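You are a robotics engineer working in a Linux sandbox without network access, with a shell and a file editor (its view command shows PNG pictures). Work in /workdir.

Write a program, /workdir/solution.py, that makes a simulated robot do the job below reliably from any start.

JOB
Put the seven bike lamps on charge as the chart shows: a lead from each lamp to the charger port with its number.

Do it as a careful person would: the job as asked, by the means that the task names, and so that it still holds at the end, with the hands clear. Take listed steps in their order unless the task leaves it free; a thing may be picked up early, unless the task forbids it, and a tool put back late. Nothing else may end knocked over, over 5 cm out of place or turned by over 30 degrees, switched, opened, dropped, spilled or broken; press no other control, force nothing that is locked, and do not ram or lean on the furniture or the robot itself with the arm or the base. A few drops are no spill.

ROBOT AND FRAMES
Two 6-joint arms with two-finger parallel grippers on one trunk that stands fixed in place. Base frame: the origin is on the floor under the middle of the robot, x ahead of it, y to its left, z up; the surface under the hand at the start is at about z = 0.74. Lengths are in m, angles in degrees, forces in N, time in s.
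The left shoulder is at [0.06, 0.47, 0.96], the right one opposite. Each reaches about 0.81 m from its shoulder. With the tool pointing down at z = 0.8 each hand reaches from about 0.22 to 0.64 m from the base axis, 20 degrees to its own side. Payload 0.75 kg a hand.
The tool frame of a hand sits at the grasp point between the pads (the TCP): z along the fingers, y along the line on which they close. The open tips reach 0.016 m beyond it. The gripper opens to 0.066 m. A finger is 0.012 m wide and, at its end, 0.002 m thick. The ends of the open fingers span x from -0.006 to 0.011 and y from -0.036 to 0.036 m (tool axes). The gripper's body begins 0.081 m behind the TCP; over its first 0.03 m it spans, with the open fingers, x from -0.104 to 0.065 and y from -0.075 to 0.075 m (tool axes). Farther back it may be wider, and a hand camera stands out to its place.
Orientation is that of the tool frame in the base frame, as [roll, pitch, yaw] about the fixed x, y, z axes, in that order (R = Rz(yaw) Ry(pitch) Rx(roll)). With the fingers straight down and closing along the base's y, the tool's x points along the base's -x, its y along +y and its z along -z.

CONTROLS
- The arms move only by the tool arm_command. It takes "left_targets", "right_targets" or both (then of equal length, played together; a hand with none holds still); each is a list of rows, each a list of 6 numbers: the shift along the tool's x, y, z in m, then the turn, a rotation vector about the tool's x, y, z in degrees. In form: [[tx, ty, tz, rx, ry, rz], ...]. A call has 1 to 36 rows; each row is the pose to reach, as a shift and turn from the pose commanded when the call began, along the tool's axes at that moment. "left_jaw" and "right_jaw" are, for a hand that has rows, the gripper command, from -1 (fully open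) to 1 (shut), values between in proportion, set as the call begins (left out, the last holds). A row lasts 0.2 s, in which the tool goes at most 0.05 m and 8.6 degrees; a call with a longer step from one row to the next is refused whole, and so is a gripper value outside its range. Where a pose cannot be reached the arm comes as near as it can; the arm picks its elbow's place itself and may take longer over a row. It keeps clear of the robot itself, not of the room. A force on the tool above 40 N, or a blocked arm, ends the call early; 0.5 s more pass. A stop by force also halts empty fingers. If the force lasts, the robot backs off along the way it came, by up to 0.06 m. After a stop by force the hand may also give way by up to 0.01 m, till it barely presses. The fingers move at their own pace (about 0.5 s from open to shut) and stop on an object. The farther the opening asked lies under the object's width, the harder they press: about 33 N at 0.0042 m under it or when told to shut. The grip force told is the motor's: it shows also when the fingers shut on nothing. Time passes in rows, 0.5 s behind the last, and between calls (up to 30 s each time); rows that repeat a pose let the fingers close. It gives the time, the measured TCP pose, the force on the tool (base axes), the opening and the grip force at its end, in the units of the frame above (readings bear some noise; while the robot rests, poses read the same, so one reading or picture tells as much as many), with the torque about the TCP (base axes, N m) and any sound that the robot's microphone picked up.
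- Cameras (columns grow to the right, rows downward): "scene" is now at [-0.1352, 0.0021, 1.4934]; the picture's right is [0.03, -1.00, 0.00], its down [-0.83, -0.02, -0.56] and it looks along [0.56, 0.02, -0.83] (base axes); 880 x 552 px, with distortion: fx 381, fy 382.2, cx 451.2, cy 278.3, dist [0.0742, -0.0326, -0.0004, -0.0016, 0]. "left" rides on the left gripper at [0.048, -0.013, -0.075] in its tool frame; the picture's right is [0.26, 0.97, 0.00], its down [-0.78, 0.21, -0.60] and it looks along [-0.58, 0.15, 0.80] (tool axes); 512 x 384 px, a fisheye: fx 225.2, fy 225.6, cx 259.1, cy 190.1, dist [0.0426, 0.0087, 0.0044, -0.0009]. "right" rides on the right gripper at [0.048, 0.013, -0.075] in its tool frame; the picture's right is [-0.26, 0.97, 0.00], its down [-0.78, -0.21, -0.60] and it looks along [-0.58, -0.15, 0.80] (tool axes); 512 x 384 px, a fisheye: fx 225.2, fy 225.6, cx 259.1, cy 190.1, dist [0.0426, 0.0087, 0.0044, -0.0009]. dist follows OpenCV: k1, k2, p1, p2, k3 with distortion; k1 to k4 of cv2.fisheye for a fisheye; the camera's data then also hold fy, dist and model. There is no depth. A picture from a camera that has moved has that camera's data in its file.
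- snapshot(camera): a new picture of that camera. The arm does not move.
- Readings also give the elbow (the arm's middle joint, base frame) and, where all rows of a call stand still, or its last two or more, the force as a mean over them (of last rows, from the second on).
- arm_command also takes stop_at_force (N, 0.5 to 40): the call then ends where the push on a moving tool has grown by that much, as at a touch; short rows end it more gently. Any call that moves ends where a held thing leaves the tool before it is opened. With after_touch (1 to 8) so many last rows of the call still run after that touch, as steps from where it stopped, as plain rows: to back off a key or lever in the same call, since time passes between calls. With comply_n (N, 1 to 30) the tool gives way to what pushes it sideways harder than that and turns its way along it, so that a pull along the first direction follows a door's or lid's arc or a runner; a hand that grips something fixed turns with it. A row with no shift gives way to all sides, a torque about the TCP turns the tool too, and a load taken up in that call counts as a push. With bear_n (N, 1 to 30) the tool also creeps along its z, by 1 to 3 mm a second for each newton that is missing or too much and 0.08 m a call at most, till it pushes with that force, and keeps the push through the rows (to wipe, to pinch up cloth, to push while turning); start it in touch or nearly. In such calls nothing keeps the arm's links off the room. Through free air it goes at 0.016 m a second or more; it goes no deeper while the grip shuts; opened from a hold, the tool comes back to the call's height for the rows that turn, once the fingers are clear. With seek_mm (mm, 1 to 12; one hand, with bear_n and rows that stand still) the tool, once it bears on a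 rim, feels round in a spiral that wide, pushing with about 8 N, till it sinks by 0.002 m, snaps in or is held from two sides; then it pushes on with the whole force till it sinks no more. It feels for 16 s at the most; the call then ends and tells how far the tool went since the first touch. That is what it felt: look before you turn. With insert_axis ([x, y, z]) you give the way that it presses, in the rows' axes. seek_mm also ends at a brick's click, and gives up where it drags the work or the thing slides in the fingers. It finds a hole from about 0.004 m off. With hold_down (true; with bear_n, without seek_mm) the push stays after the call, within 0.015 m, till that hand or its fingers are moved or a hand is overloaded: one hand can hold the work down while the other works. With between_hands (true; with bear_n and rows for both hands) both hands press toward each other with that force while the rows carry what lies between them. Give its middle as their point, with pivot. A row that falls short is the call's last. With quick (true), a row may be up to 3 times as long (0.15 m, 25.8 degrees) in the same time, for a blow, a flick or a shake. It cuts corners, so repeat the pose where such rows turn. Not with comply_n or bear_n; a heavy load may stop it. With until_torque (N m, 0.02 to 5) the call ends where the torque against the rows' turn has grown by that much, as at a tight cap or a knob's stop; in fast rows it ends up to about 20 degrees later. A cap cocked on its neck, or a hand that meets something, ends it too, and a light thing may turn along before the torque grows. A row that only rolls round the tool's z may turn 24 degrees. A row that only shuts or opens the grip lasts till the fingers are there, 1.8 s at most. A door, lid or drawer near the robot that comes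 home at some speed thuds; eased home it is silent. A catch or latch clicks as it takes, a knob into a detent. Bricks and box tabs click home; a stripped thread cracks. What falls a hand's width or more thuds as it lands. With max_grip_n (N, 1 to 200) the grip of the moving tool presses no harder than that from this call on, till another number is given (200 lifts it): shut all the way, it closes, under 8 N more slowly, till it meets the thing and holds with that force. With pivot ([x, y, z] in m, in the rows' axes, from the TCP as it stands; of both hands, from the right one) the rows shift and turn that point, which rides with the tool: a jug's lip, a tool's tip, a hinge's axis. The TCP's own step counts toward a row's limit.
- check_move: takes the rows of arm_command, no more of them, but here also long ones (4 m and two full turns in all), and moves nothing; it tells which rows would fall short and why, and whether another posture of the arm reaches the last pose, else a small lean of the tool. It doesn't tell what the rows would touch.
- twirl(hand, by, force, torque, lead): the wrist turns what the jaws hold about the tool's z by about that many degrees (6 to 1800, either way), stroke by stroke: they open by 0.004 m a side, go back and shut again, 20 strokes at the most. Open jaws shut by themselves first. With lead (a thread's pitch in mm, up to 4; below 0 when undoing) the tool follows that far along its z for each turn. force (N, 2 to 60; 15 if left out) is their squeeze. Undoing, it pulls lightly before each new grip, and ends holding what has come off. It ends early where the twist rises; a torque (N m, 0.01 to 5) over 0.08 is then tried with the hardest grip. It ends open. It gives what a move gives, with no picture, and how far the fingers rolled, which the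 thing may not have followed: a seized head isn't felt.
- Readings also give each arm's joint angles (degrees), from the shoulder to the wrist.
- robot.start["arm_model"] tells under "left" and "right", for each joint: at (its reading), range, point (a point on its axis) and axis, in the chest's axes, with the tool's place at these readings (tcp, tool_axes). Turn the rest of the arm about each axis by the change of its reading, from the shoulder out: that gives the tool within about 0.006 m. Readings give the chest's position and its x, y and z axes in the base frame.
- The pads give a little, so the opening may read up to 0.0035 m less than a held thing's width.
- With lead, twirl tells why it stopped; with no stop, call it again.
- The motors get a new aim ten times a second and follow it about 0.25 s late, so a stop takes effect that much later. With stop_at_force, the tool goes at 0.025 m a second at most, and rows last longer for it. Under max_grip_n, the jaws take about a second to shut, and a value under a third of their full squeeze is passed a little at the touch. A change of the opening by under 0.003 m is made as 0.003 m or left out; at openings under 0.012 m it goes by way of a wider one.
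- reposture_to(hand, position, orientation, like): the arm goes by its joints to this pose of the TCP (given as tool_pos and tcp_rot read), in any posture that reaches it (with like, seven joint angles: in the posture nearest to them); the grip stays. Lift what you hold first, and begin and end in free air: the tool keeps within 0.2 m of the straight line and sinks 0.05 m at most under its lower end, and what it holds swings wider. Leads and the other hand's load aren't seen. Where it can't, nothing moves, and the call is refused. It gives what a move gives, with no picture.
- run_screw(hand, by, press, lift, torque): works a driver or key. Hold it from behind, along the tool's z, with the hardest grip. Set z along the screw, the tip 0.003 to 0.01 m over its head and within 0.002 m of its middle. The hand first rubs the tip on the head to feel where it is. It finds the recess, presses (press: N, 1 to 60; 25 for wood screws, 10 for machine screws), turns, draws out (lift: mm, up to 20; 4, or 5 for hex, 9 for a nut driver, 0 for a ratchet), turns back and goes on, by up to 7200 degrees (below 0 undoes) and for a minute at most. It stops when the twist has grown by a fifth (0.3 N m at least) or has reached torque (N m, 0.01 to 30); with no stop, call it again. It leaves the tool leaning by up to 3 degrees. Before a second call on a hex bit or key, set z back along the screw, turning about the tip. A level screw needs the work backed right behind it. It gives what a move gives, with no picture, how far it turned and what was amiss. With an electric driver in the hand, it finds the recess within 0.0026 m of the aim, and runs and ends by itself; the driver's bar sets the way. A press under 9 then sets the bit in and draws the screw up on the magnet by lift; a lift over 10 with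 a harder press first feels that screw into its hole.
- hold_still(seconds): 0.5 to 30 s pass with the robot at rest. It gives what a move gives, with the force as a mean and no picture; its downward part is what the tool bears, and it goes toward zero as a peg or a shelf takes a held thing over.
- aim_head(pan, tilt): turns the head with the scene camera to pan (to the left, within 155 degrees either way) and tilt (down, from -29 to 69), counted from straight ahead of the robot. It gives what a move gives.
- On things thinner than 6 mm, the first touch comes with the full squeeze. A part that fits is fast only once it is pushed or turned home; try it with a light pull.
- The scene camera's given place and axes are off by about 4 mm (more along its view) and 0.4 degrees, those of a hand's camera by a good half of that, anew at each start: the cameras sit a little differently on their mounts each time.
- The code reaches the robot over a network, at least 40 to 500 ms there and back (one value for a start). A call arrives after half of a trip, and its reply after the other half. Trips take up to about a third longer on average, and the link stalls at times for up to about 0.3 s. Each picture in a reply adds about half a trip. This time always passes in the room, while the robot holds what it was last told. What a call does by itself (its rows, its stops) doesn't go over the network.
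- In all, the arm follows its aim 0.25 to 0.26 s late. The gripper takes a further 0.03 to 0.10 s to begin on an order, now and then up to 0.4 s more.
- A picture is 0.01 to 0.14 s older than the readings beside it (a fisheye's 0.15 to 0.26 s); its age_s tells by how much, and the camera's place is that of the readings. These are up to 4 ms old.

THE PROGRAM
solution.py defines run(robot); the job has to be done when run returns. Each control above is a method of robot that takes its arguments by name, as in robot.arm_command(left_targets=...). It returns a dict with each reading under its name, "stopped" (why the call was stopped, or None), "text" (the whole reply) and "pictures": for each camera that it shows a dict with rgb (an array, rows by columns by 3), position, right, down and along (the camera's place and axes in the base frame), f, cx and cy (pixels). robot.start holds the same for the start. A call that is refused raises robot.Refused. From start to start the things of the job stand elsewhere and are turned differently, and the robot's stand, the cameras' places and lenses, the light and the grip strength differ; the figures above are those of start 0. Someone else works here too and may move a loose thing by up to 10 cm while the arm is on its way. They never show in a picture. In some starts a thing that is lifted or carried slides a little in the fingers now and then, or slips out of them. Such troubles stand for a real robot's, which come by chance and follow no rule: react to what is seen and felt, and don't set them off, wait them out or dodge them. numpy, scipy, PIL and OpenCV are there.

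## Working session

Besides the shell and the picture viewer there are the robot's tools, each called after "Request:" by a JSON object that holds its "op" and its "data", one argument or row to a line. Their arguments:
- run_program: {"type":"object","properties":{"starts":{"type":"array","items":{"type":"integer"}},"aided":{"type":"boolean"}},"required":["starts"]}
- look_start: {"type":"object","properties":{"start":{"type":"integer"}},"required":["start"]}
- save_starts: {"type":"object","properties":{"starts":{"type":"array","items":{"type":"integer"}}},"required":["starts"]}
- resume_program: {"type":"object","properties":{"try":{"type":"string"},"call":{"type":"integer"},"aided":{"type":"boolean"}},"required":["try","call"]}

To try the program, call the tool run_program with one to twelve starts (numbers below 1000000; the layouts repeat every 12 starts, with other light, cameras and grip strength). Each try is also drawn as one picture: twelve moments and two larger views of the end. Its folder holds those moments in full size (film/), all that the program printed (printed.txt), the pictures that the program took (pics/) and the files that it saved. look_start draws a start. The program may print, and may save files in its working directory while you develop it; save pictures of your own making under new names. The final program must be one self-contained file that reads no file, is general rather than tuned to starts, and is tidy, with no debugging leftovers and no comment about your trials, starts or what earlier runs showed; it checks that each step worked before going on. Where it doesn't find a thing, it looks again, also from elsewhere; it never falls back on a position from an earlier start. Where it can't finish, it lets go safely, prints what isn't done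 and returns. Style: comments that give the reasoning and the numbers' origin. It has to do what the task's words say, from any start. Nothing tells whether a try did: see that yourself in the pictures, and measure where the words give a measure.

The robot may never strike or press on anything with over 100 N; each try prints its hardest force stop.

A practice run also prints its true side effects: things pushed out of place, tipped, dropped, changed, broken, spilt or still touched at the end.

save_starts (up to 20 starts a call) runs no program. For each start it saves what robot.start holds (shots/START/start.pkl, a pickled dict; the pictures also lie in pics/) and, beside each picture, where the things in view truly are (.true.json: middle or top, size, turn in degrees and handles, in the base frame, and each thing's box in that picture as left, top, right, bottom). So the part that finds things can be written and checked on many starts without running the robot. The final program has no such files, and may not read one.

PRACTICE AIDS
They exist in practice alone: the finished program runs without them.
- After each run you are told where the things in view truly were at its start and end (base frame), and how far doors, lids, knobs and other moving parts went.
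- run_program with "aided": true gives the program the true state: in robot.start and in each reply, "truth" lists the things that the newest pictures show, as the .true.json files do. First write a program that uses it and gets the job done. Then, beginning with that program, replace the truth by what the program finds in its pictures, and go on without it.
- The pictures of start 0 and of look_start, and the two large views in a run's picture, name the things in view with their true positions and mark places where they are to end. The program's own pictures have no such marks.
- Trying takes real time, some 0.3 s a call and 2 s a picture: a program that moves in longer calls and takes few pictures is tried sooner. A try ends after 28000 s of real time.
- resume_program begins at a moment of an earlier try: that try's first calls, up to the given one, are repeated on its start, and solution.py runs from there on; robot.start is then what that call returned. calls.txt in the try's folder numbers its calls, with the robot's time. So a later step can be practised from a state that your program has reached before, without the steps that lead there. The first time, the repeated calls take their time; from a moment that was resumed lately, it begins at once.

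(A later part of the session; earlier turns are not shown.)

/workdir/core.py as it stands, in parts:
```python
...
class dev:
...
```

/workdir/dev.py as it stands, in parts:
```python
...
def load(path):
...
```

```bash
cd /workdir; for s in "66 12" "69 12" "69 11" "72 12"; do set -- $s; echo "--- $1"; grep -vE " view | clear |lean " runs/018_start$1/log.txt | sed -n "/small flat socket $2 attempt 0/,/attempt 1/p" | cut -c1-150 | head -28; done
```

```text
--- 66
 471 == connect small flat socket 12 attempt 0 t 720.7 real 3813
 473    moved small flat [ 354.3 -259.3  -33.4] [ 358.8 -267.6  -71.4]
 475 hover right small flat Grip(toe=np.float64(0.00668980551792397), opening=0.027000000000000003, lean=16, backward=False) match 0.89 [-0.6  0.7 -2.
 478 take off [-0.5  0.  -0. ] dz 0.1 gap 11.9
 481    held small flat match 0.94 [-0.4 -0.1  0.  -0.4  0.1]
 481   see [25.6  0.3 -0.4] [5, 12, 20] t 738.5
 485    held small flat match 0.95 [ 0.3  0.   0.   0.2 -0. ]
 485   see [ 2.1  1.1 -1.2] [11] t 743.7
 487   PROBE no [-1.4  0.6  0.7] 3.7s
 488   DRIVE 12 no [-5.1  0.1  3.3] [-14.9, -1.6, -2.2]
 490   DRIVE 16 no [-6.2 -0.   4.4] [-14.5, 1.5, -7.1]
 492    held small flat match 0.92 [-1.8 -0.1  0.2 -3.8  0.2]
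 492   see [-4.1 -0.2  3. ] [11] t 758.7
 495   sitting small flat 12 match 0.96 [ 4.6 -0.   0.  -1.   0.1]
 498   regrip gap 11.9 [ 1.4 -0.  11.3]
 499   DRIVE 12 no [-5.7 -0.8  7.6] [-11.8, 0.0, -8.0]
 503   sitting small flat 12 match 0.93 [ 7.4  1.3 -0.1 -1.3 -5.9]
 506   regrip gap 0.0 [ 3.9 -0.  11.9]
 509   sitting small flat 12 match 0.95 [ 7.5  1.2 -0.1 -1.2 -5.8]
 512   regrip gap 0.0 [ 3.5  0.  12.1]
 515   sitting small flat 12 match 0.95 [ 7.7  1.4 -0.1 -1.3 -5.2]
 518   regrip gap 0.0 [ 4.1  0.  10.9]
 521 == connect small flat socket 12 attempt 1 t 798.9 real 4142
--- 69
 287 == connect small flat socket 12 attempt 0 t 572.6 real 2725
 289    moved small flat [ 458.7 -268.5   -6.3] [ 457.  -265.7  -28.7]
 291 hover right small flat Grip(toe=np.float64(0.00668980551792397), opening=0.027000000000000003, lean=16, backward=False) match 0.98 [0.  0.  0.7] 
 294 take off [-0.5  1.9  0.4] dz -0.3 gap 11.8
 297    held small flat match 0.92 [ 0.1 -0.   0.   0.4  0. ]
 297   see [23.7  1.3 -1.2] [5, 20] t 591.7
 301    held small flat match 0.94 [ 0.1  0.  -0.   0.3  0. ]
 301   see [2.6 2.  0.1] [5, 20] t 598.3
 303   SEEK no [-3.4  0.   2.9] 19.7s
 304    held small flat match 0.94 [ 0.1  0.   0.2 -2.7 -0.2]
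 304   see [-3.4 -0.4  1.9] [20] t 618.0
 305   DRIVE 12 no [-5.1 -0.4  5.4] [-12.7, -0.2, -4.9]
 307    held small flat match 0.90 [-0.4 -0.1  0.5 -6.2 -0.1]
 307   see [-4.5 -0.3  2.7] [] t 624.9
 310   sitting small flat 12 match 0.95 [ 5.1  0.2 -0.  -1.3 -0.6]
 313   regrip gap 12.0 [-0.4 -0.  15.1]
 314   DRIVE 12 no [-4.4 -0.   6.8] [-11.8, 0.0, -6.4]
 318   sitting small flat 12 match 0.95 [ 6.5  0.4 -0.  -1.5 -1.6]
 321   regrip gap 0.0 [-1.   0.  13.3]
 324   sitting small flat 12 match 0.96 [ 6.5  0.4 -0.  -1.4 -0.9]
 327   regrip gap 0.0 [-1.4  0.  13.1]
 330   sitting small flat 12 match 0.96 [ 6.5  0.4 -0.1 -1.3 -1.4]
 333   regrip gap 0.0 [-1.5  0.  13.3]
 336 == connect small flat socket 12 attempt 1 t 676.3 real 3047
 845 == connect small flat socket 12 attempt 0 t 1554.4 real 6077
 861    moved small flat [439.3  69.5 -42.4] [464.3  78.7 -49.6]
 861    moved small flat [452.4  36.4 -48.6] [473.   38.9 -31.3]
 861 -- shift small flat None
--- 69
 426 == connect small flat socket 11 attempt 0 t 831.9 real 3694
 433    moved small flat [453.4  37.1 -44.3] [466.8  60.1 -20.6]
 435 hover right small flat Grip(toe=np.float64(0.00668980551792397), opening=0.027000000000000003, lean=16, backward=False) match 0.97 [-1.1  0.4  0.
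 438 take off [-0.6  1.5 -0. ] dz 0.2 gap 11.8
 441    held small flat match 0.92 [-1.3  0.3 -0.4 -2.9 -0.6]
 441   see [26.7  2.3 -0.8] [4, 5, 18, 19] t 858.9
 445    held small flat match 0.94 [-0.3  0.  -0.  -0.6  0. ]
 445   see [2.  2.3 0.4] [4, 5, 13, 19, 20] t 865.7
 447   SEEK no [-2.  -0.6  1.4] 19.8s
 448    held small flat match 0.95 [ 0.1  0.1 -0.  -0.9 -0.2]
 448   see [-2.  -0.7  1.1] [4, 5, 13, 19, 20] t 885.5
 449   DRIVE 12 no [-4.1 -0.7  5.7] [-18.2, -5.0, -0.7]
 451    held small flat match 0.91 [-0.8  0.2 -0.1 -3.2 -0.9]
 451   see [-3.1 -0.8  4.5] [4, 5, 13, 19, 20] t 892.4
 454   sitting small flat 11 match 0.87 [ 5.3  0.3 -0.  -1.2 -1. ]
 457   regrip gap 12.0 [ 4.  -0.  11.5]
 458   DRIVE 12 no [-4.9 -0.5  7.5] [-12.4, -1.0, -5.1]
 462   sitting small flat 11 match 0.79 [ 7.6  0.6 -0.3 -2.2 -3.3]
 465   regrip gap 0.0 [ 3.8  0.  11.8]
 468   sitting small flat 11 match 0.88 [ 8.1  0.4 -0.2 -1.6 -2.4]
 471   regrip gap 0.0 [ 5.  -0.  13.1]
 474   sitting small flat 11 match 0.88 [ 7.8  0.5 -0.2 -1.6 -3.3]
 477   regrip gap 0.0 [ 4.4  0.  11.2]
 480 == connect small flat socket 11 attempt 1 t 944.9 real 4117
 992 == connect small flat socket 11 attempt 0 t 1808.7 real 7188
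 994 -- shift small flat None
 996 hover left small flat Grip(toe=0.005, opening=0.022000000000000002, lean=10, backward=False) match 0.93 [-0.5 -0.3 -0.3] at [412.7 457.5  18.7] [
 999 take off [ 0.3  1.6 -0.3] dz 0.2 gap 12.0
--- 72
 406 == connect small flat socket 12 attempt 0 t 691.2 real 3669
 408    moved small flat [ 435.3 -266.6   20.9] [ 439.  -261.   -38.6]
 410 hover right small flat Grip(toe=np.float64(0.00668980551792397), opening=0.027000000000000003, lean=16, backward=False) match 0.97 [ 0.8 -0.3  0.
 413 take off [ 0.3  2.7 -0.4] dz 0.3 gap 11.8
 416    held small flat match 0.94 [ 0.3  0.2 -0.1 -0.5 -0.4]
 416   see [24.2  1.5 -0.9] [20] t 708.2
 420    held small flat match 0.95 [ 0.1  0.1 -0.1  0.2 -0.2]
 420   see [ 1.9  1.3 -1.3] [20] t 714.4
 422   PROBE no [-1.9 -0.5 -1. ] 4.2s
 423   DRIVE 12 no [-6.   0.4  3.2] [-18.4, -3.9, 2.4]
 425   DRIVE 16 no [-7.   0.4  4.4] [-17.6, -1.6, -1.5]
 427    held small flat match 0.93 [-1.9  0.1 -0.  -4.3 -0.2]
 427   see [-4.9  0.2  3.2] [20] t 730.5
 430   sitting small flat 12 match 0.96 [ 4.5  0.1 -0.  -1.   0.2]
 433   regrip gap 11.9 [ 5.6  0.  12. ]
 434   DRIVE 12 no [-4.5  1.   4.5] [-15.5, -2.5, -3.1]
 438   sitting small flat 12 match 0.97 [ 5.2  0.2 -0.  -1.1 -0.2]
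 441   regrip gap 11.9 [ 4.8  0.  11.8]
 442   DRIVE 12 no [-4.9  0.7  7.2] [-10.6, 0.4, -9.0]
 446   sitting small flat 12 match 0.94 [ 6.9  0.5 -0.1 -1.4 -2.9]
 449   regrip gap 0.0 [ 2.2  0.  11.5]
 452   sitting small flat 12 match 0.95 [ 7.3  0.5 -0.1 -1.5 -2.6]
 455   regrip gap 0.0 [ 3.9  0.  12. ]
 458 == connect small flat socket 12 attempt 1 t 781.6 real 4050
 634 == connect small flat socket 12 attempt 0 t 1049.4 real 5234
 680    moved white wide [336.6 320.   75.7] [452.1 242.  -11.7]
 680    moved small flat [336. -22.   0.] [331.  -24.4   8.4]
 680 PUT OFF a small flat plug was not found again
```

```bash
cd /workdir; python - <<'E'
import dev,cv2,numpy as np
ims=[]
for s,idx in (('66',(485,492,495,503)),('72',(420,427,430,446))):
    L=dev.load('runs/018_start'+s)
    for i in idx:
        rgb=list(L[i][2]['pictures'].values())[0]['rgb']
        c=np.ascontiguousarray(cv2.resize(rgb[30:250,110:370],None,fx=1.85,fy=1.85,interpolation=cv2.INTER_CUBIC)); cv2.putText(c,'%s %d'%(s,i),(4,18),0,0.6,(0,0,255),2); ims.append(c)
    del L
cv2.imwrite('/tmp/a.png',np.vstack([np.hstack(ims[:4]),np.hstack(ims[4:])])[...,::-1])
E
```

```text
(no output)
```

View /tmp/a.png

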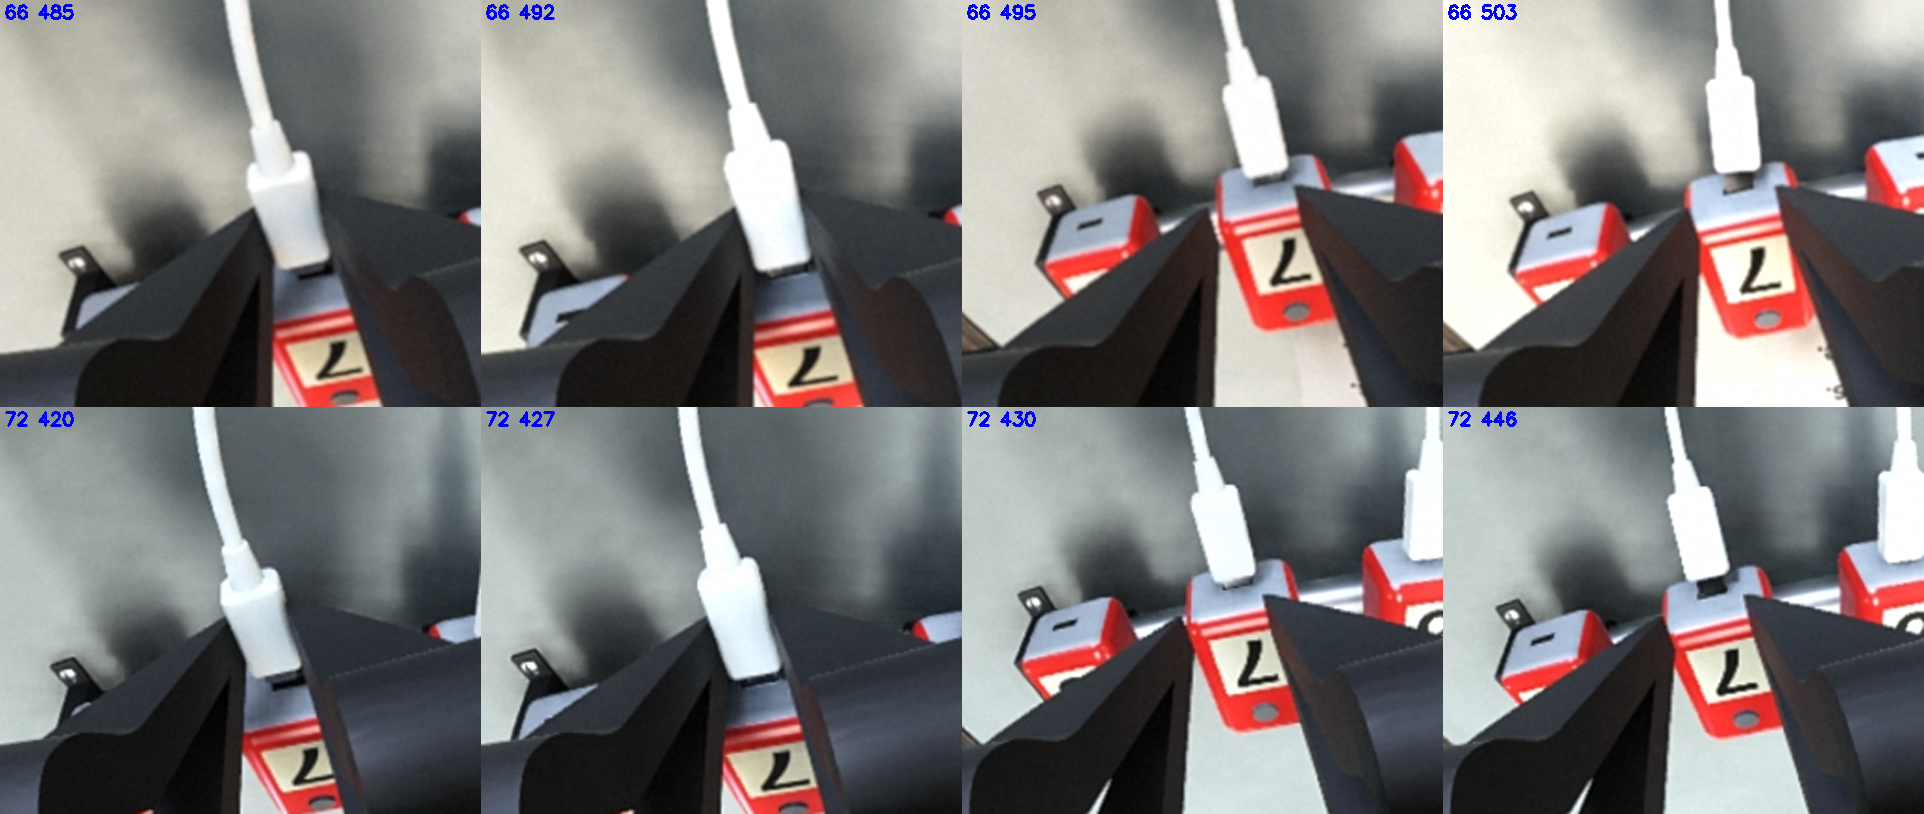

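```bash
cd /workdir; for s in "76 13" "66 11"; do set -- $s; echo "--- $1"; grep -vE " clear |lean | held " runs/018_start$1/log.txt | sed -n "/small flat socket $2 attempt 0/,/attempt 4/p" | cut -c1-200 | sed 's/Grip([^)]*)[^)]*)//' | head -36; done
```

```text
--- 76
 413 == connect small flat socket 13 attempt 0 t 718.1 real 3715
 416 view 0.436 0.439 st(363,319,88)0.94 rd(416,204,108)0.74 we(382,216,-171)0.66 rd(397,234,-31)0.61
 416    moved small flat [436.2 439.1  48.7] [362.6 319.   87.5]
 416 -- shift small flat None
 418 hover left small flat Grip(toe=0.005, opening=0.022000000000000002, lean=18, backward=False) match 0.90 [-1.1 -0.4  0.1] at [361.5 318.6  87.6] []
 421 take off [-0.1  0.1  0.6] dz -0.6 gap 11.9
 421 spot 2.7 [324.  26.   0.] None
 426 == connect small flat socket 13 attempt 1 t 746.0 real 3878
 428 view 0.324 0.026 we(304,61,-131)0.96 rd(402,199,68)0.91 be(379,214,-157)0.83 st(345,40,2)0.84 st(472,36,-43)0.77 rd(352,128,61)0.74 rd(421,231,25)0.69 we(410,151,-129)0.62
 428    moved white wide [375.9 397.5  72.3] [ 304.4   61.1 -131.2]
 428    moved small flat [324.  26.   0.] [345.3  40.4   1.5]
 431 hover right small flat  match 0.62 [ 1.9 -1.8 -3.5] at [347.2  38.6  -2. ] [4, 16, 17, 18]
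 434 take off [ 0.5  1.7 -0.3] dz 0.1 gap 7.9
 434    tip 40
 434 spot 0.3 [336.   2.   0.] None
 439 == connect small flat socket 13 attempt 2 t 770.6 real 4017
 441 view 0.336 0.002 st(345,56,34)0.87 we(296,74,-128)0.79 we(480,62,-12)0.64 we(364,118,-178)0.62
 441    moved white wide [ 304.4   61.1 -131.2] [ 296.1   74.  -128.2]
 441    moved small flat [336.   2.   0.] [344.9  56.4  34. ]
 443 hover right small flat  match 0.54 [ 2.2 -0.1 -2.5] at [347.1  56.3  31.5] [14, 17]
 446 take off [-1.   0.6  0.3] dz -0.0 gap 7.9
 446    tip -40
 446 spot 0.4 [336.   2.   0.] None
 451 == connect small flat socket 13 attempt 3 t 790.0 real 4139
 453 view 0.336 0.002 we(298,69,-139)0.93 st(336,35,18)0.84 st(357,123,-129)0.62
 453    moved white wide [ 296.1   74.  -128.2] [ 297.7   69.3 -139.1]
 453    moved small flat [336.   2.   0.] [336.3  35.5  17.6]
 455 hover right small flat  match 0.56 [ 2.3 -1.4 -4.4] at [338.6  34.1  13.3] [13, 14, 15, 16]
 458 take off [-3.2  2.1  0.7] dz 0.2 gap 7.9
 458    tip 40
 458 spot 0.4 [336. -10.   0.] None
 463 == connect small flat socket 13 attempt 4 t 808.7 real 4252
 524 == connect small flat socket 13 attempt 0 t 902.9 real 4808
 526 view 0.360 -0.022 we(314,57,-141)0.95 st(398,181,71)0.79 be(378,214,-158)0.74 st(352,-10,9)0.76 st(381,122,51)0.65 rd(327,51,-120)0.64 st(465,68,150)0.62
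 526    moved white wide [ 308.8   64.9 -128.4] [ 314.2   57.1 -140.9]
 526    moved small flat [360. -22.   0.] [352.4 -10.3   9.2]
--- 66
 680 == connect small flat socket 11 attempt 0 t 1026.9 real 5166
 682 view 0.435 -0.052 st(473,-159,2)0.93 st(483,-33,10)0.93 rd(408,61,77)0.84 rd(457,-44,7)0.65 rd(444,186,127)0.64
 682    moved round [399.9  68.9  47.5] [407.8  60.6  77. ]
 682    moved small flat [434.9 -51.7 -11.9] [482.9 -32.7  10.3]
 682    moved small flat [473.  -87.5 172.5] [ 472.9 -158.7    1.6]
 682 -- shift small flat None
 684 hover right small flat Grip(toe=-0.014, opening=0.022000000000000002, lean=18, backward=False) match 0.95 [-1.   0.2 -0.2] at [481.8 -32.5  10.1] [4, 12, 13, 18, 19]
 687 take off [-2.   4.7 -2.7] dz 3.2 gap 11.9
 687 spot 1.2 [ 420.  -118.    -0.1] None
 692 == connect small flat socket 11 attempt 1 t 1043.9 real 5271
 694 view 0.420 -0.118 st(475,-158,2)0.94 st(438,-122,-12)0.92 rd(409,62,77)0.85 be(351,58,29)0.76
 694    moved black wide [336.1  66.6  23.7] [350.6  57.8  29.3]
 694    moved small flat [ 420.  -118.    -0.1] [ 438.2 -121.6  -12. ]
 696 hover right small flat  match 0.85 [ 1.  -1.3  0.9] at [ 439.2 -122.9  -11.1] [11, 13]
 696 -- shift small flat None
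 698 hover right small flat Grip(toe=0.005, opening=0.022000000000000002, lean=18, backward=False) match 0.85 [ 0.4 -0.  -1.6] at [ 439.6 -122.9  -12.7] [11, 13]
 701 take off [-0.4  1.9 -0. ] dz 0.1 gap 14.0
 701 spot 1.0 [ 420.  -202.    -0.1] None
 706 == connect small flat socket 11 attempt 2 t 1062.5 real 5365
 708 view 0.420 -0.202 st(410,-203,-40)0.94 st(472,-158,1)0.93 be(361,1,142)0.78 rd(388,28,80)0.75 rd(387,-132,82)0.63
 708    moved black wide [350.6  57.8  29.3] [361.1   1.3 141.8]
 708    moved round [408.7  62.5  76.8] [387.6  28.2  79.9]
 708    moved small flat [ 420.  -202.    -0.1] [ 410.  -203.4  -40. ]
 710 hover right small flat  match 0.85 [ 2.6 -2.7 -0.6] at [ 412.6 -206.1  -40.6] [13]
 713 take off [ 0.1  1.8 -0.4] dz 0.3 gap 7.8
 713    tip 40
 713 spot 0.8 [ 444.  -250.    -0.1] None
 718 == connect small flat socket 11 attempt 3 t 1081.0 real 5478
 720 view 0.444 -0.250 st(474,-157,1)0.94 st(449,-225,-20)0.83
 720    moved small flat [ 444.  -250.    -0.1] [ 448.8 -224.6  -20.2]
 722 hover right small flat  match 0.88 [ 1.5 -1.7 -0.4] at [ 450.3 -226.3  -20.5] [13]
 722 -- shift small flat None
 724 hover right small flat Grip(toe=0.005, opening=0.022000000000000002, lean=18, backward=False) match 0.87 [ 0.6 -0.3  0.3] at [ 450.9 -226.6  -20.3] [13]
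 727 take off [-0.4  1.5 -0.2] dz 0.4 gap 7.8
 727 spot 1.3 [ 444.  -262.    -0.1] None
 732 == connect small flat socket 11 attempt 4 t 1100.4 real 5577
```

```bash
cd /workdir; ls; wc -l src/*.py solution.py
```

```text
__pycache__
ba.py
blob.py
build.sh
core.py
dev.py
devlib.py
ed.py
exp.py
exp2.py
exp3.py
exp4.py
exp5.py
films.py
fitarm.py
fuzz.py
lib.py
mont.py
pics
plan.py
runs
shots
show.py
solution.py
src
src_012
src_014
src_015
src_018
start0
summ.py
t1.py
t2.py
t3.py
t4.py
t5.py
t6.py
t7.py
t8.py
   129 src/1_geometry.py
    90 src/2_outlines.py
    90 src/3_station.py
   153 src/4_plugs.py
   112 src/5_model.py
   131 src/6_hand.py
    70 src/7_track.py
   682 src/8_job.py
  1485 solution.py
  2942 total
```

```bash
cd /workdir; cat src/1_geometry.py src/5_model.py src/6_hand.py
```

```text
import collections
import copy
import functools
import itertools
import re
import types
import numpy as np
import cv2
from scipy.optimize import least_squares, linear_sum_assignment
from scipy.spatial.transform import Rotation

#DEVLIB
N = dev.start_number(); LIMIT = 7200  #DEV
VAR = dict(seek=N % 2 == 1)  #DEV
MM = 1e-3
TABLE = 0.74

# ---------------------------------------------------------------- geometry
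def turn(axis, degrees):
    c, s = np.cos(np.radians(degrees)), np.sin(np.radians(degrees))
    return np.array({'x': [[1, 0, 0], [0, c, -s], [0, s, c]],
                     'y': [[c, 0, s], [0, 1, 0], [-s, 0, c]],
                     'z': [[c, -s, 0], [s, c, 0], [0, 0, 1]]}[axis])

def from_rotvec(degrees):
    return cv2.Rodrigues(np.radians(np.asarray(degrees, float)))[0]

def to_rotvec(R):
    return Rotation.from_matrix(R).as_rotvec(degrees=True)

def attitude(heading, lean):
    return turn('z', heading) @ turn('y', -lean) @ np.diag([-1.0, 1.0, -1.0])

def between(poses, step, degrees):
    """Poses along the straight legs through `poses` (the first left out), no farther apart than given."""
    for (pa, Ra), (pb, Rb) in zip(poses, poses[1:]):
        swing = to_rotvec(Ra.T @ Rb)
        n = int(max(1, np.ceil(np.linalg.norm(pb - pa) / step), np.ceil(np.linalg.norm(swing) / degrees)))
        for i in range(1, n + 1):
            yield pa + (pb - pa) * i / n, Ra @ from_rotvec(swing * i / n)

def heading_vector(heading):
    return turn('z', heading)[:, 0]

def wrap(degrees):
    return (degrees + 180.0) % 360.0 - 180.0

UP = np.array([0.0, 0.0, 1.0])
SHOULDER = {'left': np.array([0.06, 0.47, 0.96]), 'right': np.array([0.06, -0.47, 0.96])}
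UPPER_ARM, CRANK, FOREARM, WRIST = 0.306, 11.31, 0.300, 0.200

def forward(side, q):
    base = turn('z', q[0])
    elbow = SHOULDER[side] + base @ turn('y', q[1] + CRANK)[:, 2] * UPPER_ARM
    fore = base @ turn('y', q[1] + q[2])
    R = fore @ turn('z', q[3]) @ turn('y', q[4]) @ turn('z', q[5])
    return elbow + fore[:, 2] * FOREARM + R[:, 2] * WRIST, R

def inverse(side, p, R):
    w = p - R[:, 2] * WRIST - SHOULDER[side]
    azimuth = np.degrees(np.arctan2(w[1], w[0]))
    e = np.arccos(np.clip((w @ w - UPPER_ARM ** 2 - FOREARM ** 2) / (2 * UPPER_ARM * FOREARM), -1, 1))
    s = np.arctan2(np.hypot(w[0], w[1]), w[2]) - np.arctan2(FOREARM * np.sin(e), UPPER_ARM + FOREARM * np.cos(e))
    e, s = np.degrees(e), np.degrees(s)
    M = (turn('z', azimuth) @ turn('y', s + e)).T @ R
    wrist = np.degrees([np.arctan2(M[1, 2], M[0, 2]), np.arccos(np.clip(M[2, 2], -1, 1)), np.arctan2(M[2, 1], -M[2, 0])])
    return np.r_[azimuth, s - CRANK, e + CRANK, wrist]

class Camera:
    def __init__(self, picture):
        self.rgb = picture['rgb']
        self.grey = self.rgb.astype(np.float32).mean(2)
        self.shade = {False: cv2.GaussianBlur(self.grey, (0, 0), 0.6), True: -cv2.GaussianBlur(self.rgb.min(2).astype(np.float32), (0, 0), 0.6)}
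        self.brightest = np.percentile(-self.shade[True], 99.9)
        self.clear = np.ones_like(self.grey)
        self.p = np.array(picture['position'], float)
        u, _, vt = np.linalg.svd(np.array([picture['right'], picture['down'], picture['along']], float).T)
        self.R = u @ vt
        self.f = np.array([picture['f'], picture['fy']])
        self.c = np.array([picture['cx'], picture['cy']])
        self.k = np.array(picture['dist'], float)
        self.fisheye = picture['model'] == 'fisheye'

    def placed(self, p, R):
        other = copy.copy(self)
        other.p, other.R = p, R
        return other

    def _lens(self, X):
        k = self.k
        if self.fisheye:
            r = np.hypot(X[..., 0], X[..., 1]) + 1e-12
            t = np.arctan2(r, X[..., 2])
            t2 = t * t
            gain = t * (1 + t2 * (k[0] + t2 * (k[1] + t2 * (k[2] + t2 * k[3])))) / r
            return X[..., :2] * gain[..., None] * self.f + self.c
        x, y = X[..., 0] / X[..., 2], X[..., 1] / X[..., 2]
        r2 = np.minimum(x * x + y * y, 2.2)
        gain = 1 + r2 * (k[0] + r2 * (k[1] + r2 * k[4]))
        return np.stack([x * gain + 2 * k[2] * x * y + k[3] * (r2 + 2 * x * x),
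                         y * gain + k[2] * (r2 + 2 * y * y) + 2 * k[3] * x * y], -1) * self.f + self.c

    def project(self, P):
        return self._lens((np.asarray(P, float) - self.p) @ self.R)

    def rays(self, uv):
        uv = np.asarray(uv, float)
        m, k = (uv - self.c) / self.f, self.k
        if self.fisheye:
            d = np.linalg.norm(m, axis=-1) + 1e-12
            t = d
            for _ in range(10):
                t2 = t * t
                t = d / (1 + t2 * (k[0] + t2 * (k[1] + t2 * (k[2] + t2 * k[3]))))
            v = np.concatenate([m * (np.sin(t) / d)[..., None], np.cos(t)[..., None]], -1)
        else:
            v = np.concatenate([m, np.ones_like(m[..., :1])], -1)
            for _ in range(10):
                v[..., :2] += (uv - self._lens(v)) / self.f
        return v @ self.R.T

    def on_plane(self, uv, point, normal):
        v = self.rays(uv)
        return self.p + v * (((point - self.p) @ normal) / (v @ normal))[..., None]

    def sample(self, P, image=None, outside=0):
        uv = self.project(P).astype(np.float32)
        return cv2.remap(self.grey if image is None else image, uv[..., 0], uv[..., 1], cv2.INTER_LINEAR, borderValue=outside)

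# ---------------------------------------------------------------- arm calibration
class ArmModel:
    SPREAD = np.r_[[1.5, 1.2, 1.5, 3, 2, 3], [2.5] * 3, [0.3] * 3, [5, 5, 1]]
    PLAY = np.array([0.12, 0.1, 0.15, 0.25, 0.25, 0.25])

    def __init__(self, side, start):
        self.side = side
        p, R = read_pose(start, side)
        camera = Camera(start['pictures'][side])
        self.mount_p, self.mount_R = R.T @ (camera.p - p), R.T @ camera.R
        self.x = np.zeros(21)
        self.P = np.diag(np.r_[self.SPREAD, self.PLAY] ** 2)

    def see_fingers(self, raw, gap):
        shift, match = find_mount(raw.placed(self.mount_p, self.mount_R), gap)
        if match > 0.5:
            self.x[6:9] = shift
            self.P[6:9, 6:9] = np.eye(3) * 0.4 ** 2
        return match > 0.5

    def joints_of(self, camera):
        R = camera.R @ self.mount_R.T
        return inverse(self.side, camera.p - R @ self.mount_p, R)

    def tool(self, q, x=None):
        x = self.x if x is None else x
        p, R = forward(self.side, q + x[:6] + x[15:])
        return p + x[12:15] * MM, R

    def mount(self, x=None):
        x = self.x if x is None else x
        return self.mount_p + x[6:9] * MM, from_rotvec(x[9:12]) @ self.mount_R

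    def camera(self, camera, q, x=None):
        (p, R), (mp, mR) = self.tool(q, x), self.mount(x)
        return camera.placed(p + R @ mp, R @ mR)

    def joints_for(self, p, R):
        return inverse(self.side, p - self.x[12:15] * MM, R) - self.x[:6] - self.x[15:]

    def moved(self, keep):
        self.x[15:] *= keep
        self.P[15:] *= keep
        self.P[:, 15:] *= keep
        self.P[15:, 15:] += np.diag(self.PLAY ** 2) * (1 - keep ** 2)

    def linearise(self, predict, x):
        base = predict(x)
        return base, np.stack([(predict(x + d) - base) / 0.01 for d in np.eye(21) * 0.01], -1)

    def update(self, predict, seen, noise):
        x, weight = self.x.copy(), np.ones(len(seen))
        for i in range(5):
            base, J = self.linearise(predict, x)
            if i > 1:
                weight = 1 / (1 + (np.linalg.norm(seen - base, axis=1) / (2.5 * noise)) ** 2)
            H = J.reshape(-1, 21)
            K = np.linalg.solve(H @ self.P @ H.T + np.diag(np.repeat(noise ** 2 / weight, 2)), H @ self.P).T
            x = self.x + K @ ((seen - base).ravel() + H @ (x - self.x))
        return x, self.P - K @ H @ self.P, np.linalg.norm(seen - predict(x), axis=1)

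    def register(self, raw, q, station, skip=(), least=1):
        use = np.array([i for i in range(len(MARKS)) if i not in skip])
        points = station.world(MARKS[use])
        base, J = self.linearise(lambda x: self.camera(raw, q, x).project(points), self.x)
        rough = np.sqrt(np.einsum('nai,ij,naj->n', J, self.P, J)).min() > 6
        found = dark_marks(self.camera(raw, q), station, 0.04 if rough else 0.006)
        if len(found) < least:
            return []
        fits = (np.abs(found[None, :, 2:] - MARK_SIZE[use, None]) < MARK_SIZE[use, None] * (0.4 if rough else 0.2) + 1.6 * MM).all(2)
        best = (0, [])
        spread = np.einsum('nai,ij,mbj->namb', J, self.P, J)
        for i, j in zip(*np.nonzero(fits)):
            pairs, cost = self._grow(i, j, base, spread, found[:, :2], fits, 1.0 if rough else 0.35)
            best = max(best, (len(pairs) - cost / 14, pairs))
        if len(best[1]) < least:
            return []
        i, j = np.array(best[1]).T
        noise = np.where(use[i] >= 14, 0.4, 0.2)
        x, P, miss = self.update(lambda x: self.camera(raw, q, x).project(points[i]), found[j, :2], noise)
        good = miss < 4 * noise
        if good.sum() < max(least, 0.6 * len(i)):
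            return []
        self.x, self.P = x, (P + P.T) / 2
        return sorted(use[i[good]].tolist())

    @staticmethod
    def _grow(i, j, base, spread, seen, fits, noise):
        n = len(base)
        at, C, fits = base.copy(), spread.reshape(2 * n, 2 * n).copy(), fits.copy()
        pairs, cost = [], 0.0
        while True:
            S = C.reshape(n, 2, n, 2)[np.arange(n), :, np.arange(n)] + noise ** 2 * np.eye(2)
            gap = seen[None] - at[:, None]
            d2 = np.einsum('nma,nab,nmb->nm', gap, np.linalg.inv(S), gap)
            if pairs:
                rank = np.where(fits & (d2 < 12), d2 + np.log(np.linalg.det(S))[:, None], np.inf)
                i, j = np.unravel_index(rank.argmin(), rank.shape)
                if np.isinf(rank[i, j]):
                    return pairs, cost
            elif d2[i, j] > 20:
                return [], 0.0
            K = C[:, 2 * i:2 * i + 2] @ np.linalg.inv(S[i])
            at, C = at + (K @ gap[i, j]).reshape(n, 2), C - K @ C[2 * i:2 * i + 2]
            fits[i], fits[:, j] = False, False
            pairs.append((i, j))
            cost += d2[i, j]

def read_pose(reply, side):
    return np.array(reply[side + '_tool_pos'], float), Rotation.from_euler('xyz', reply[side + '_tcp_rot'], degrees=True).as_matrix()


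# ---------------------------------------------------------------- one arm
HEEL, TOE = np.array([8.1, 0, 16.3]) * MM, np.array([-1.8, 0, 16.0]) * MM
OPEN = 0.066

class Hand:
    GIVE = np.array([0.75, 0.19, 0.11, 0.9, 0.5, 4.0])

    def __init__(self, robot, side):
        self.robot, self.side, self.sign = robot, side, 1 if side == 'left' else -1
        self.model = ArmModel(side, robot.start)
        self.reply = robot.start
        self.aim = read_pose(robot.start, side)
        self.sag = np.array([0, -0.3, 0, 0, 0, 0.0])
        self.drag = np.array([0.13, 0.7, 0.4, 0.25, 0.3, 0.25])
        self.parked = self.shut = self.snapped = self.popped = False

    def joints(self):
        return inverse(self.side, *read_pose(self.reply, self.side))

    def pose(self):
        return self.model.tool(self.joints())

    def gap(self):
        return self.reply[self.side + '_finger_gap']

    def strain(self, p, R):
        """0 for an easy pose, growing toward a stretched arm or a straight wrist; infinite out of reach."""
        q, wrist = self.model.joints_for(p, R), p - WRIST * R[:, 2]
        elbow, heading = q[2] - CRANK, np.degrees(np.arctan2(-R[0, 1], R[1, 1]))
        if not (20 < elbow < 150 and q[1] < 68 and 14 < q[4] < 100 and abs(q[3]) < 100 and abs(q[5]) < 168 and abs(q[0] - heading - q[5]) < 120):
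            return np.inf
        if np.hypot(wrist[0], max(abs(wrist[1]) - 0.15, 0)) < 0.18:
            return np.inf
        return (max(50 - elbow, 0) / 14) ** 2 + (max(30 - q[4], 0) / 8) ** 2 + (max(q[1] - 62, 0) / 4) ** 2

    def command(self, aims, **options):
        """One call through poses as the motors read them. Gives whether it ran to its end."""
        p0, R0 = self.aim
        rows = [np.r_[R0.T @ (p - p0), to_rotvec(R0.T @ R)].tolist() for p, R in aims]
        self.reply = self.robot.arm_command(**{self.side + '_targets': rows}, **options)
        for sound in re.findall('snap|pop', str(self.reply.get('heard'))):
            self.popped |= sound == 'pop' and not self.snapped
            self.snapped = sound == 'snap'
        if 'heard' in self.reply: log('   HEARD', self.reply['heard'])  #DEV
        if self.reply['stopped'] and 'stop_at_force' not in options: log('   STOP', self.side, self.reply['stopped'][:110])  #DEV
        if 'out of reach' in self.reply['text']: log('   SHORT', re.search('row .*', self.reply['text'])[0][:110])  #DEV
        ended = not self.reply['stopped'] and 'out of reach' not in self.reply['text']
        self.aim = aims[-1] if ended else read_pose(self.reply, self.side)
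        return ended

    def find_aim(self, *directions):
        """Any stop sets the aim to the measured pose, and a small step against a contact or the joints' friction brings one."""
        for direction in directions:
            if not self.reply['stopped']:
                p, R = self.aim
                self.command([(p + k * 3 * MM * direction, R) for k in (1, 2, 3)], stop_at_force=0.5)
        if not self.reply['stopped']:
            log('   NO RESYNC')  #DEV
            self.aim = read_pose(self.reply, self.side)

    def send(self, aims, gap=None, **options):
        """Go through poses as the motors read them; overlong steps and calls are split. Gives whether nothing ended it early."""
        if gap is not None:
            options[self.side + '_jaw'], self.shut = float(1 - 2 * gap / OPEN), gap == 0
        aims, before = list(between([self.aim] + list(aims), 0.048, 8.2)), self.joints()
        ended = all(self.command(aims[first:first + 36], **options) for first in range(0, len(aims), 36))
        if not ended:
            self.find_aim(UP)
        self.parked = False
        self.model.moved(0.98 * np.exp(-np.abs(self.joints() - before).max() / 25))
        return ended

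    def move(self, *poses, step=0.035, free=True, **options):
        """Go through true poses, aiming past each by what the joints' friction and sag will hold back."""
        q = self.joints()
        lag, way, aims = inverse(self.side, *self.aim) - q, np.zeros(6), []
        for p, R in between([self.pose(), *poses], step, 6.5):
            goal = self.model.joints_for(p, R)
            moves = np.abs(goal - q) > 0.03
            way = np.where(moves, np.sign(goal - q), way)
            lag = np.where(moves, self.sag + way * self.drag, lag)
            q = np.where(moves, goal, q)
            aims.append(forward(self.side, q + lag))
        arrived = self.send(aims + aims[-1:], **options)
        if free and arrived:
            miss = np.clip(q - self.joints(), -0.6, 0.6) * (way != 0)
            self.sag += 0.4 * miss
            self.drag = np.maximum(self.drag + 0.15 * miss * way, 0.05)
        return arrived

    def creep(self, shift):
        """A slow, straight step that keeps the joints' lag as it is."""
        p, R = self.aim
        self.send(between([(p, R), (p + shift, R)], 1.2 * MM, 1))

    def grip(self, gap):
        self.send([self.aim] * 3, gap=gap)

    def bear(self, inward, force, rows=3, **options):
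        """Let the robot push along `inward` by itself, then take the load off. Gives the tool's pose under that load."""
        self.send([self.aim] * rows, bear_n=force, insert_axis=(self.pose()[1].T @ inward).tolist(), **options)
        loaded = self.pose()
        self.find_aim(inward, -inward)
        return loaded

    def press(self, point, direction, steps):
        """Go through (true pose, force) steps, pushing `point` (tool axes) along `direction`, by aiming past each by the joints' give."""
        q = self.joints()
        def at(q):
            p, R = self.model.tool(q)
            return p + R @ point
        levers = np.stack([(at(q + d) - at(q)) / np.radians(0.01) for d in np.eye(6) * 0.01])
        p, R = forward(self.side, q)
        go = inverse(self.side, p + 3 * MM * direction, R) - q
        lag = self.sag + self.drag * np.sign(go) * (np.abs(go) > 0.02 * np.abs(go).max())
        self.send([forward(self.side, self.model.joints_for(*pose) + lag + self.GIVE * (levers @ direction) * force) for pose, force in steps])

    def park(self):
        if not self.parked:
            p, R = self.pose()
            self.move((np.r_[p[:2], max(p[2], TABLE + 0.12)], R), (np.array([0.32, self.sign * 0.38, TABLE + 0.19]), attitude(0, 0)), step=0.045)
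            self.parked = True

    def look(self, station, skip=(), least=1):
        """A picture, placed by the arm's model after that has learnt from the station's marks in it."""
        raw = Camera(self.robot.snapshot(camera=self.side)['pictures'][self.side])
        q = self.model.joints_of(raw)
        raw.clear = open_view(raw.placed(*self.model.mount()), self.gap())
        self.marks = self.model.register(raw, q, station, skip, least)
        return self.model.camera(raw, q)
```

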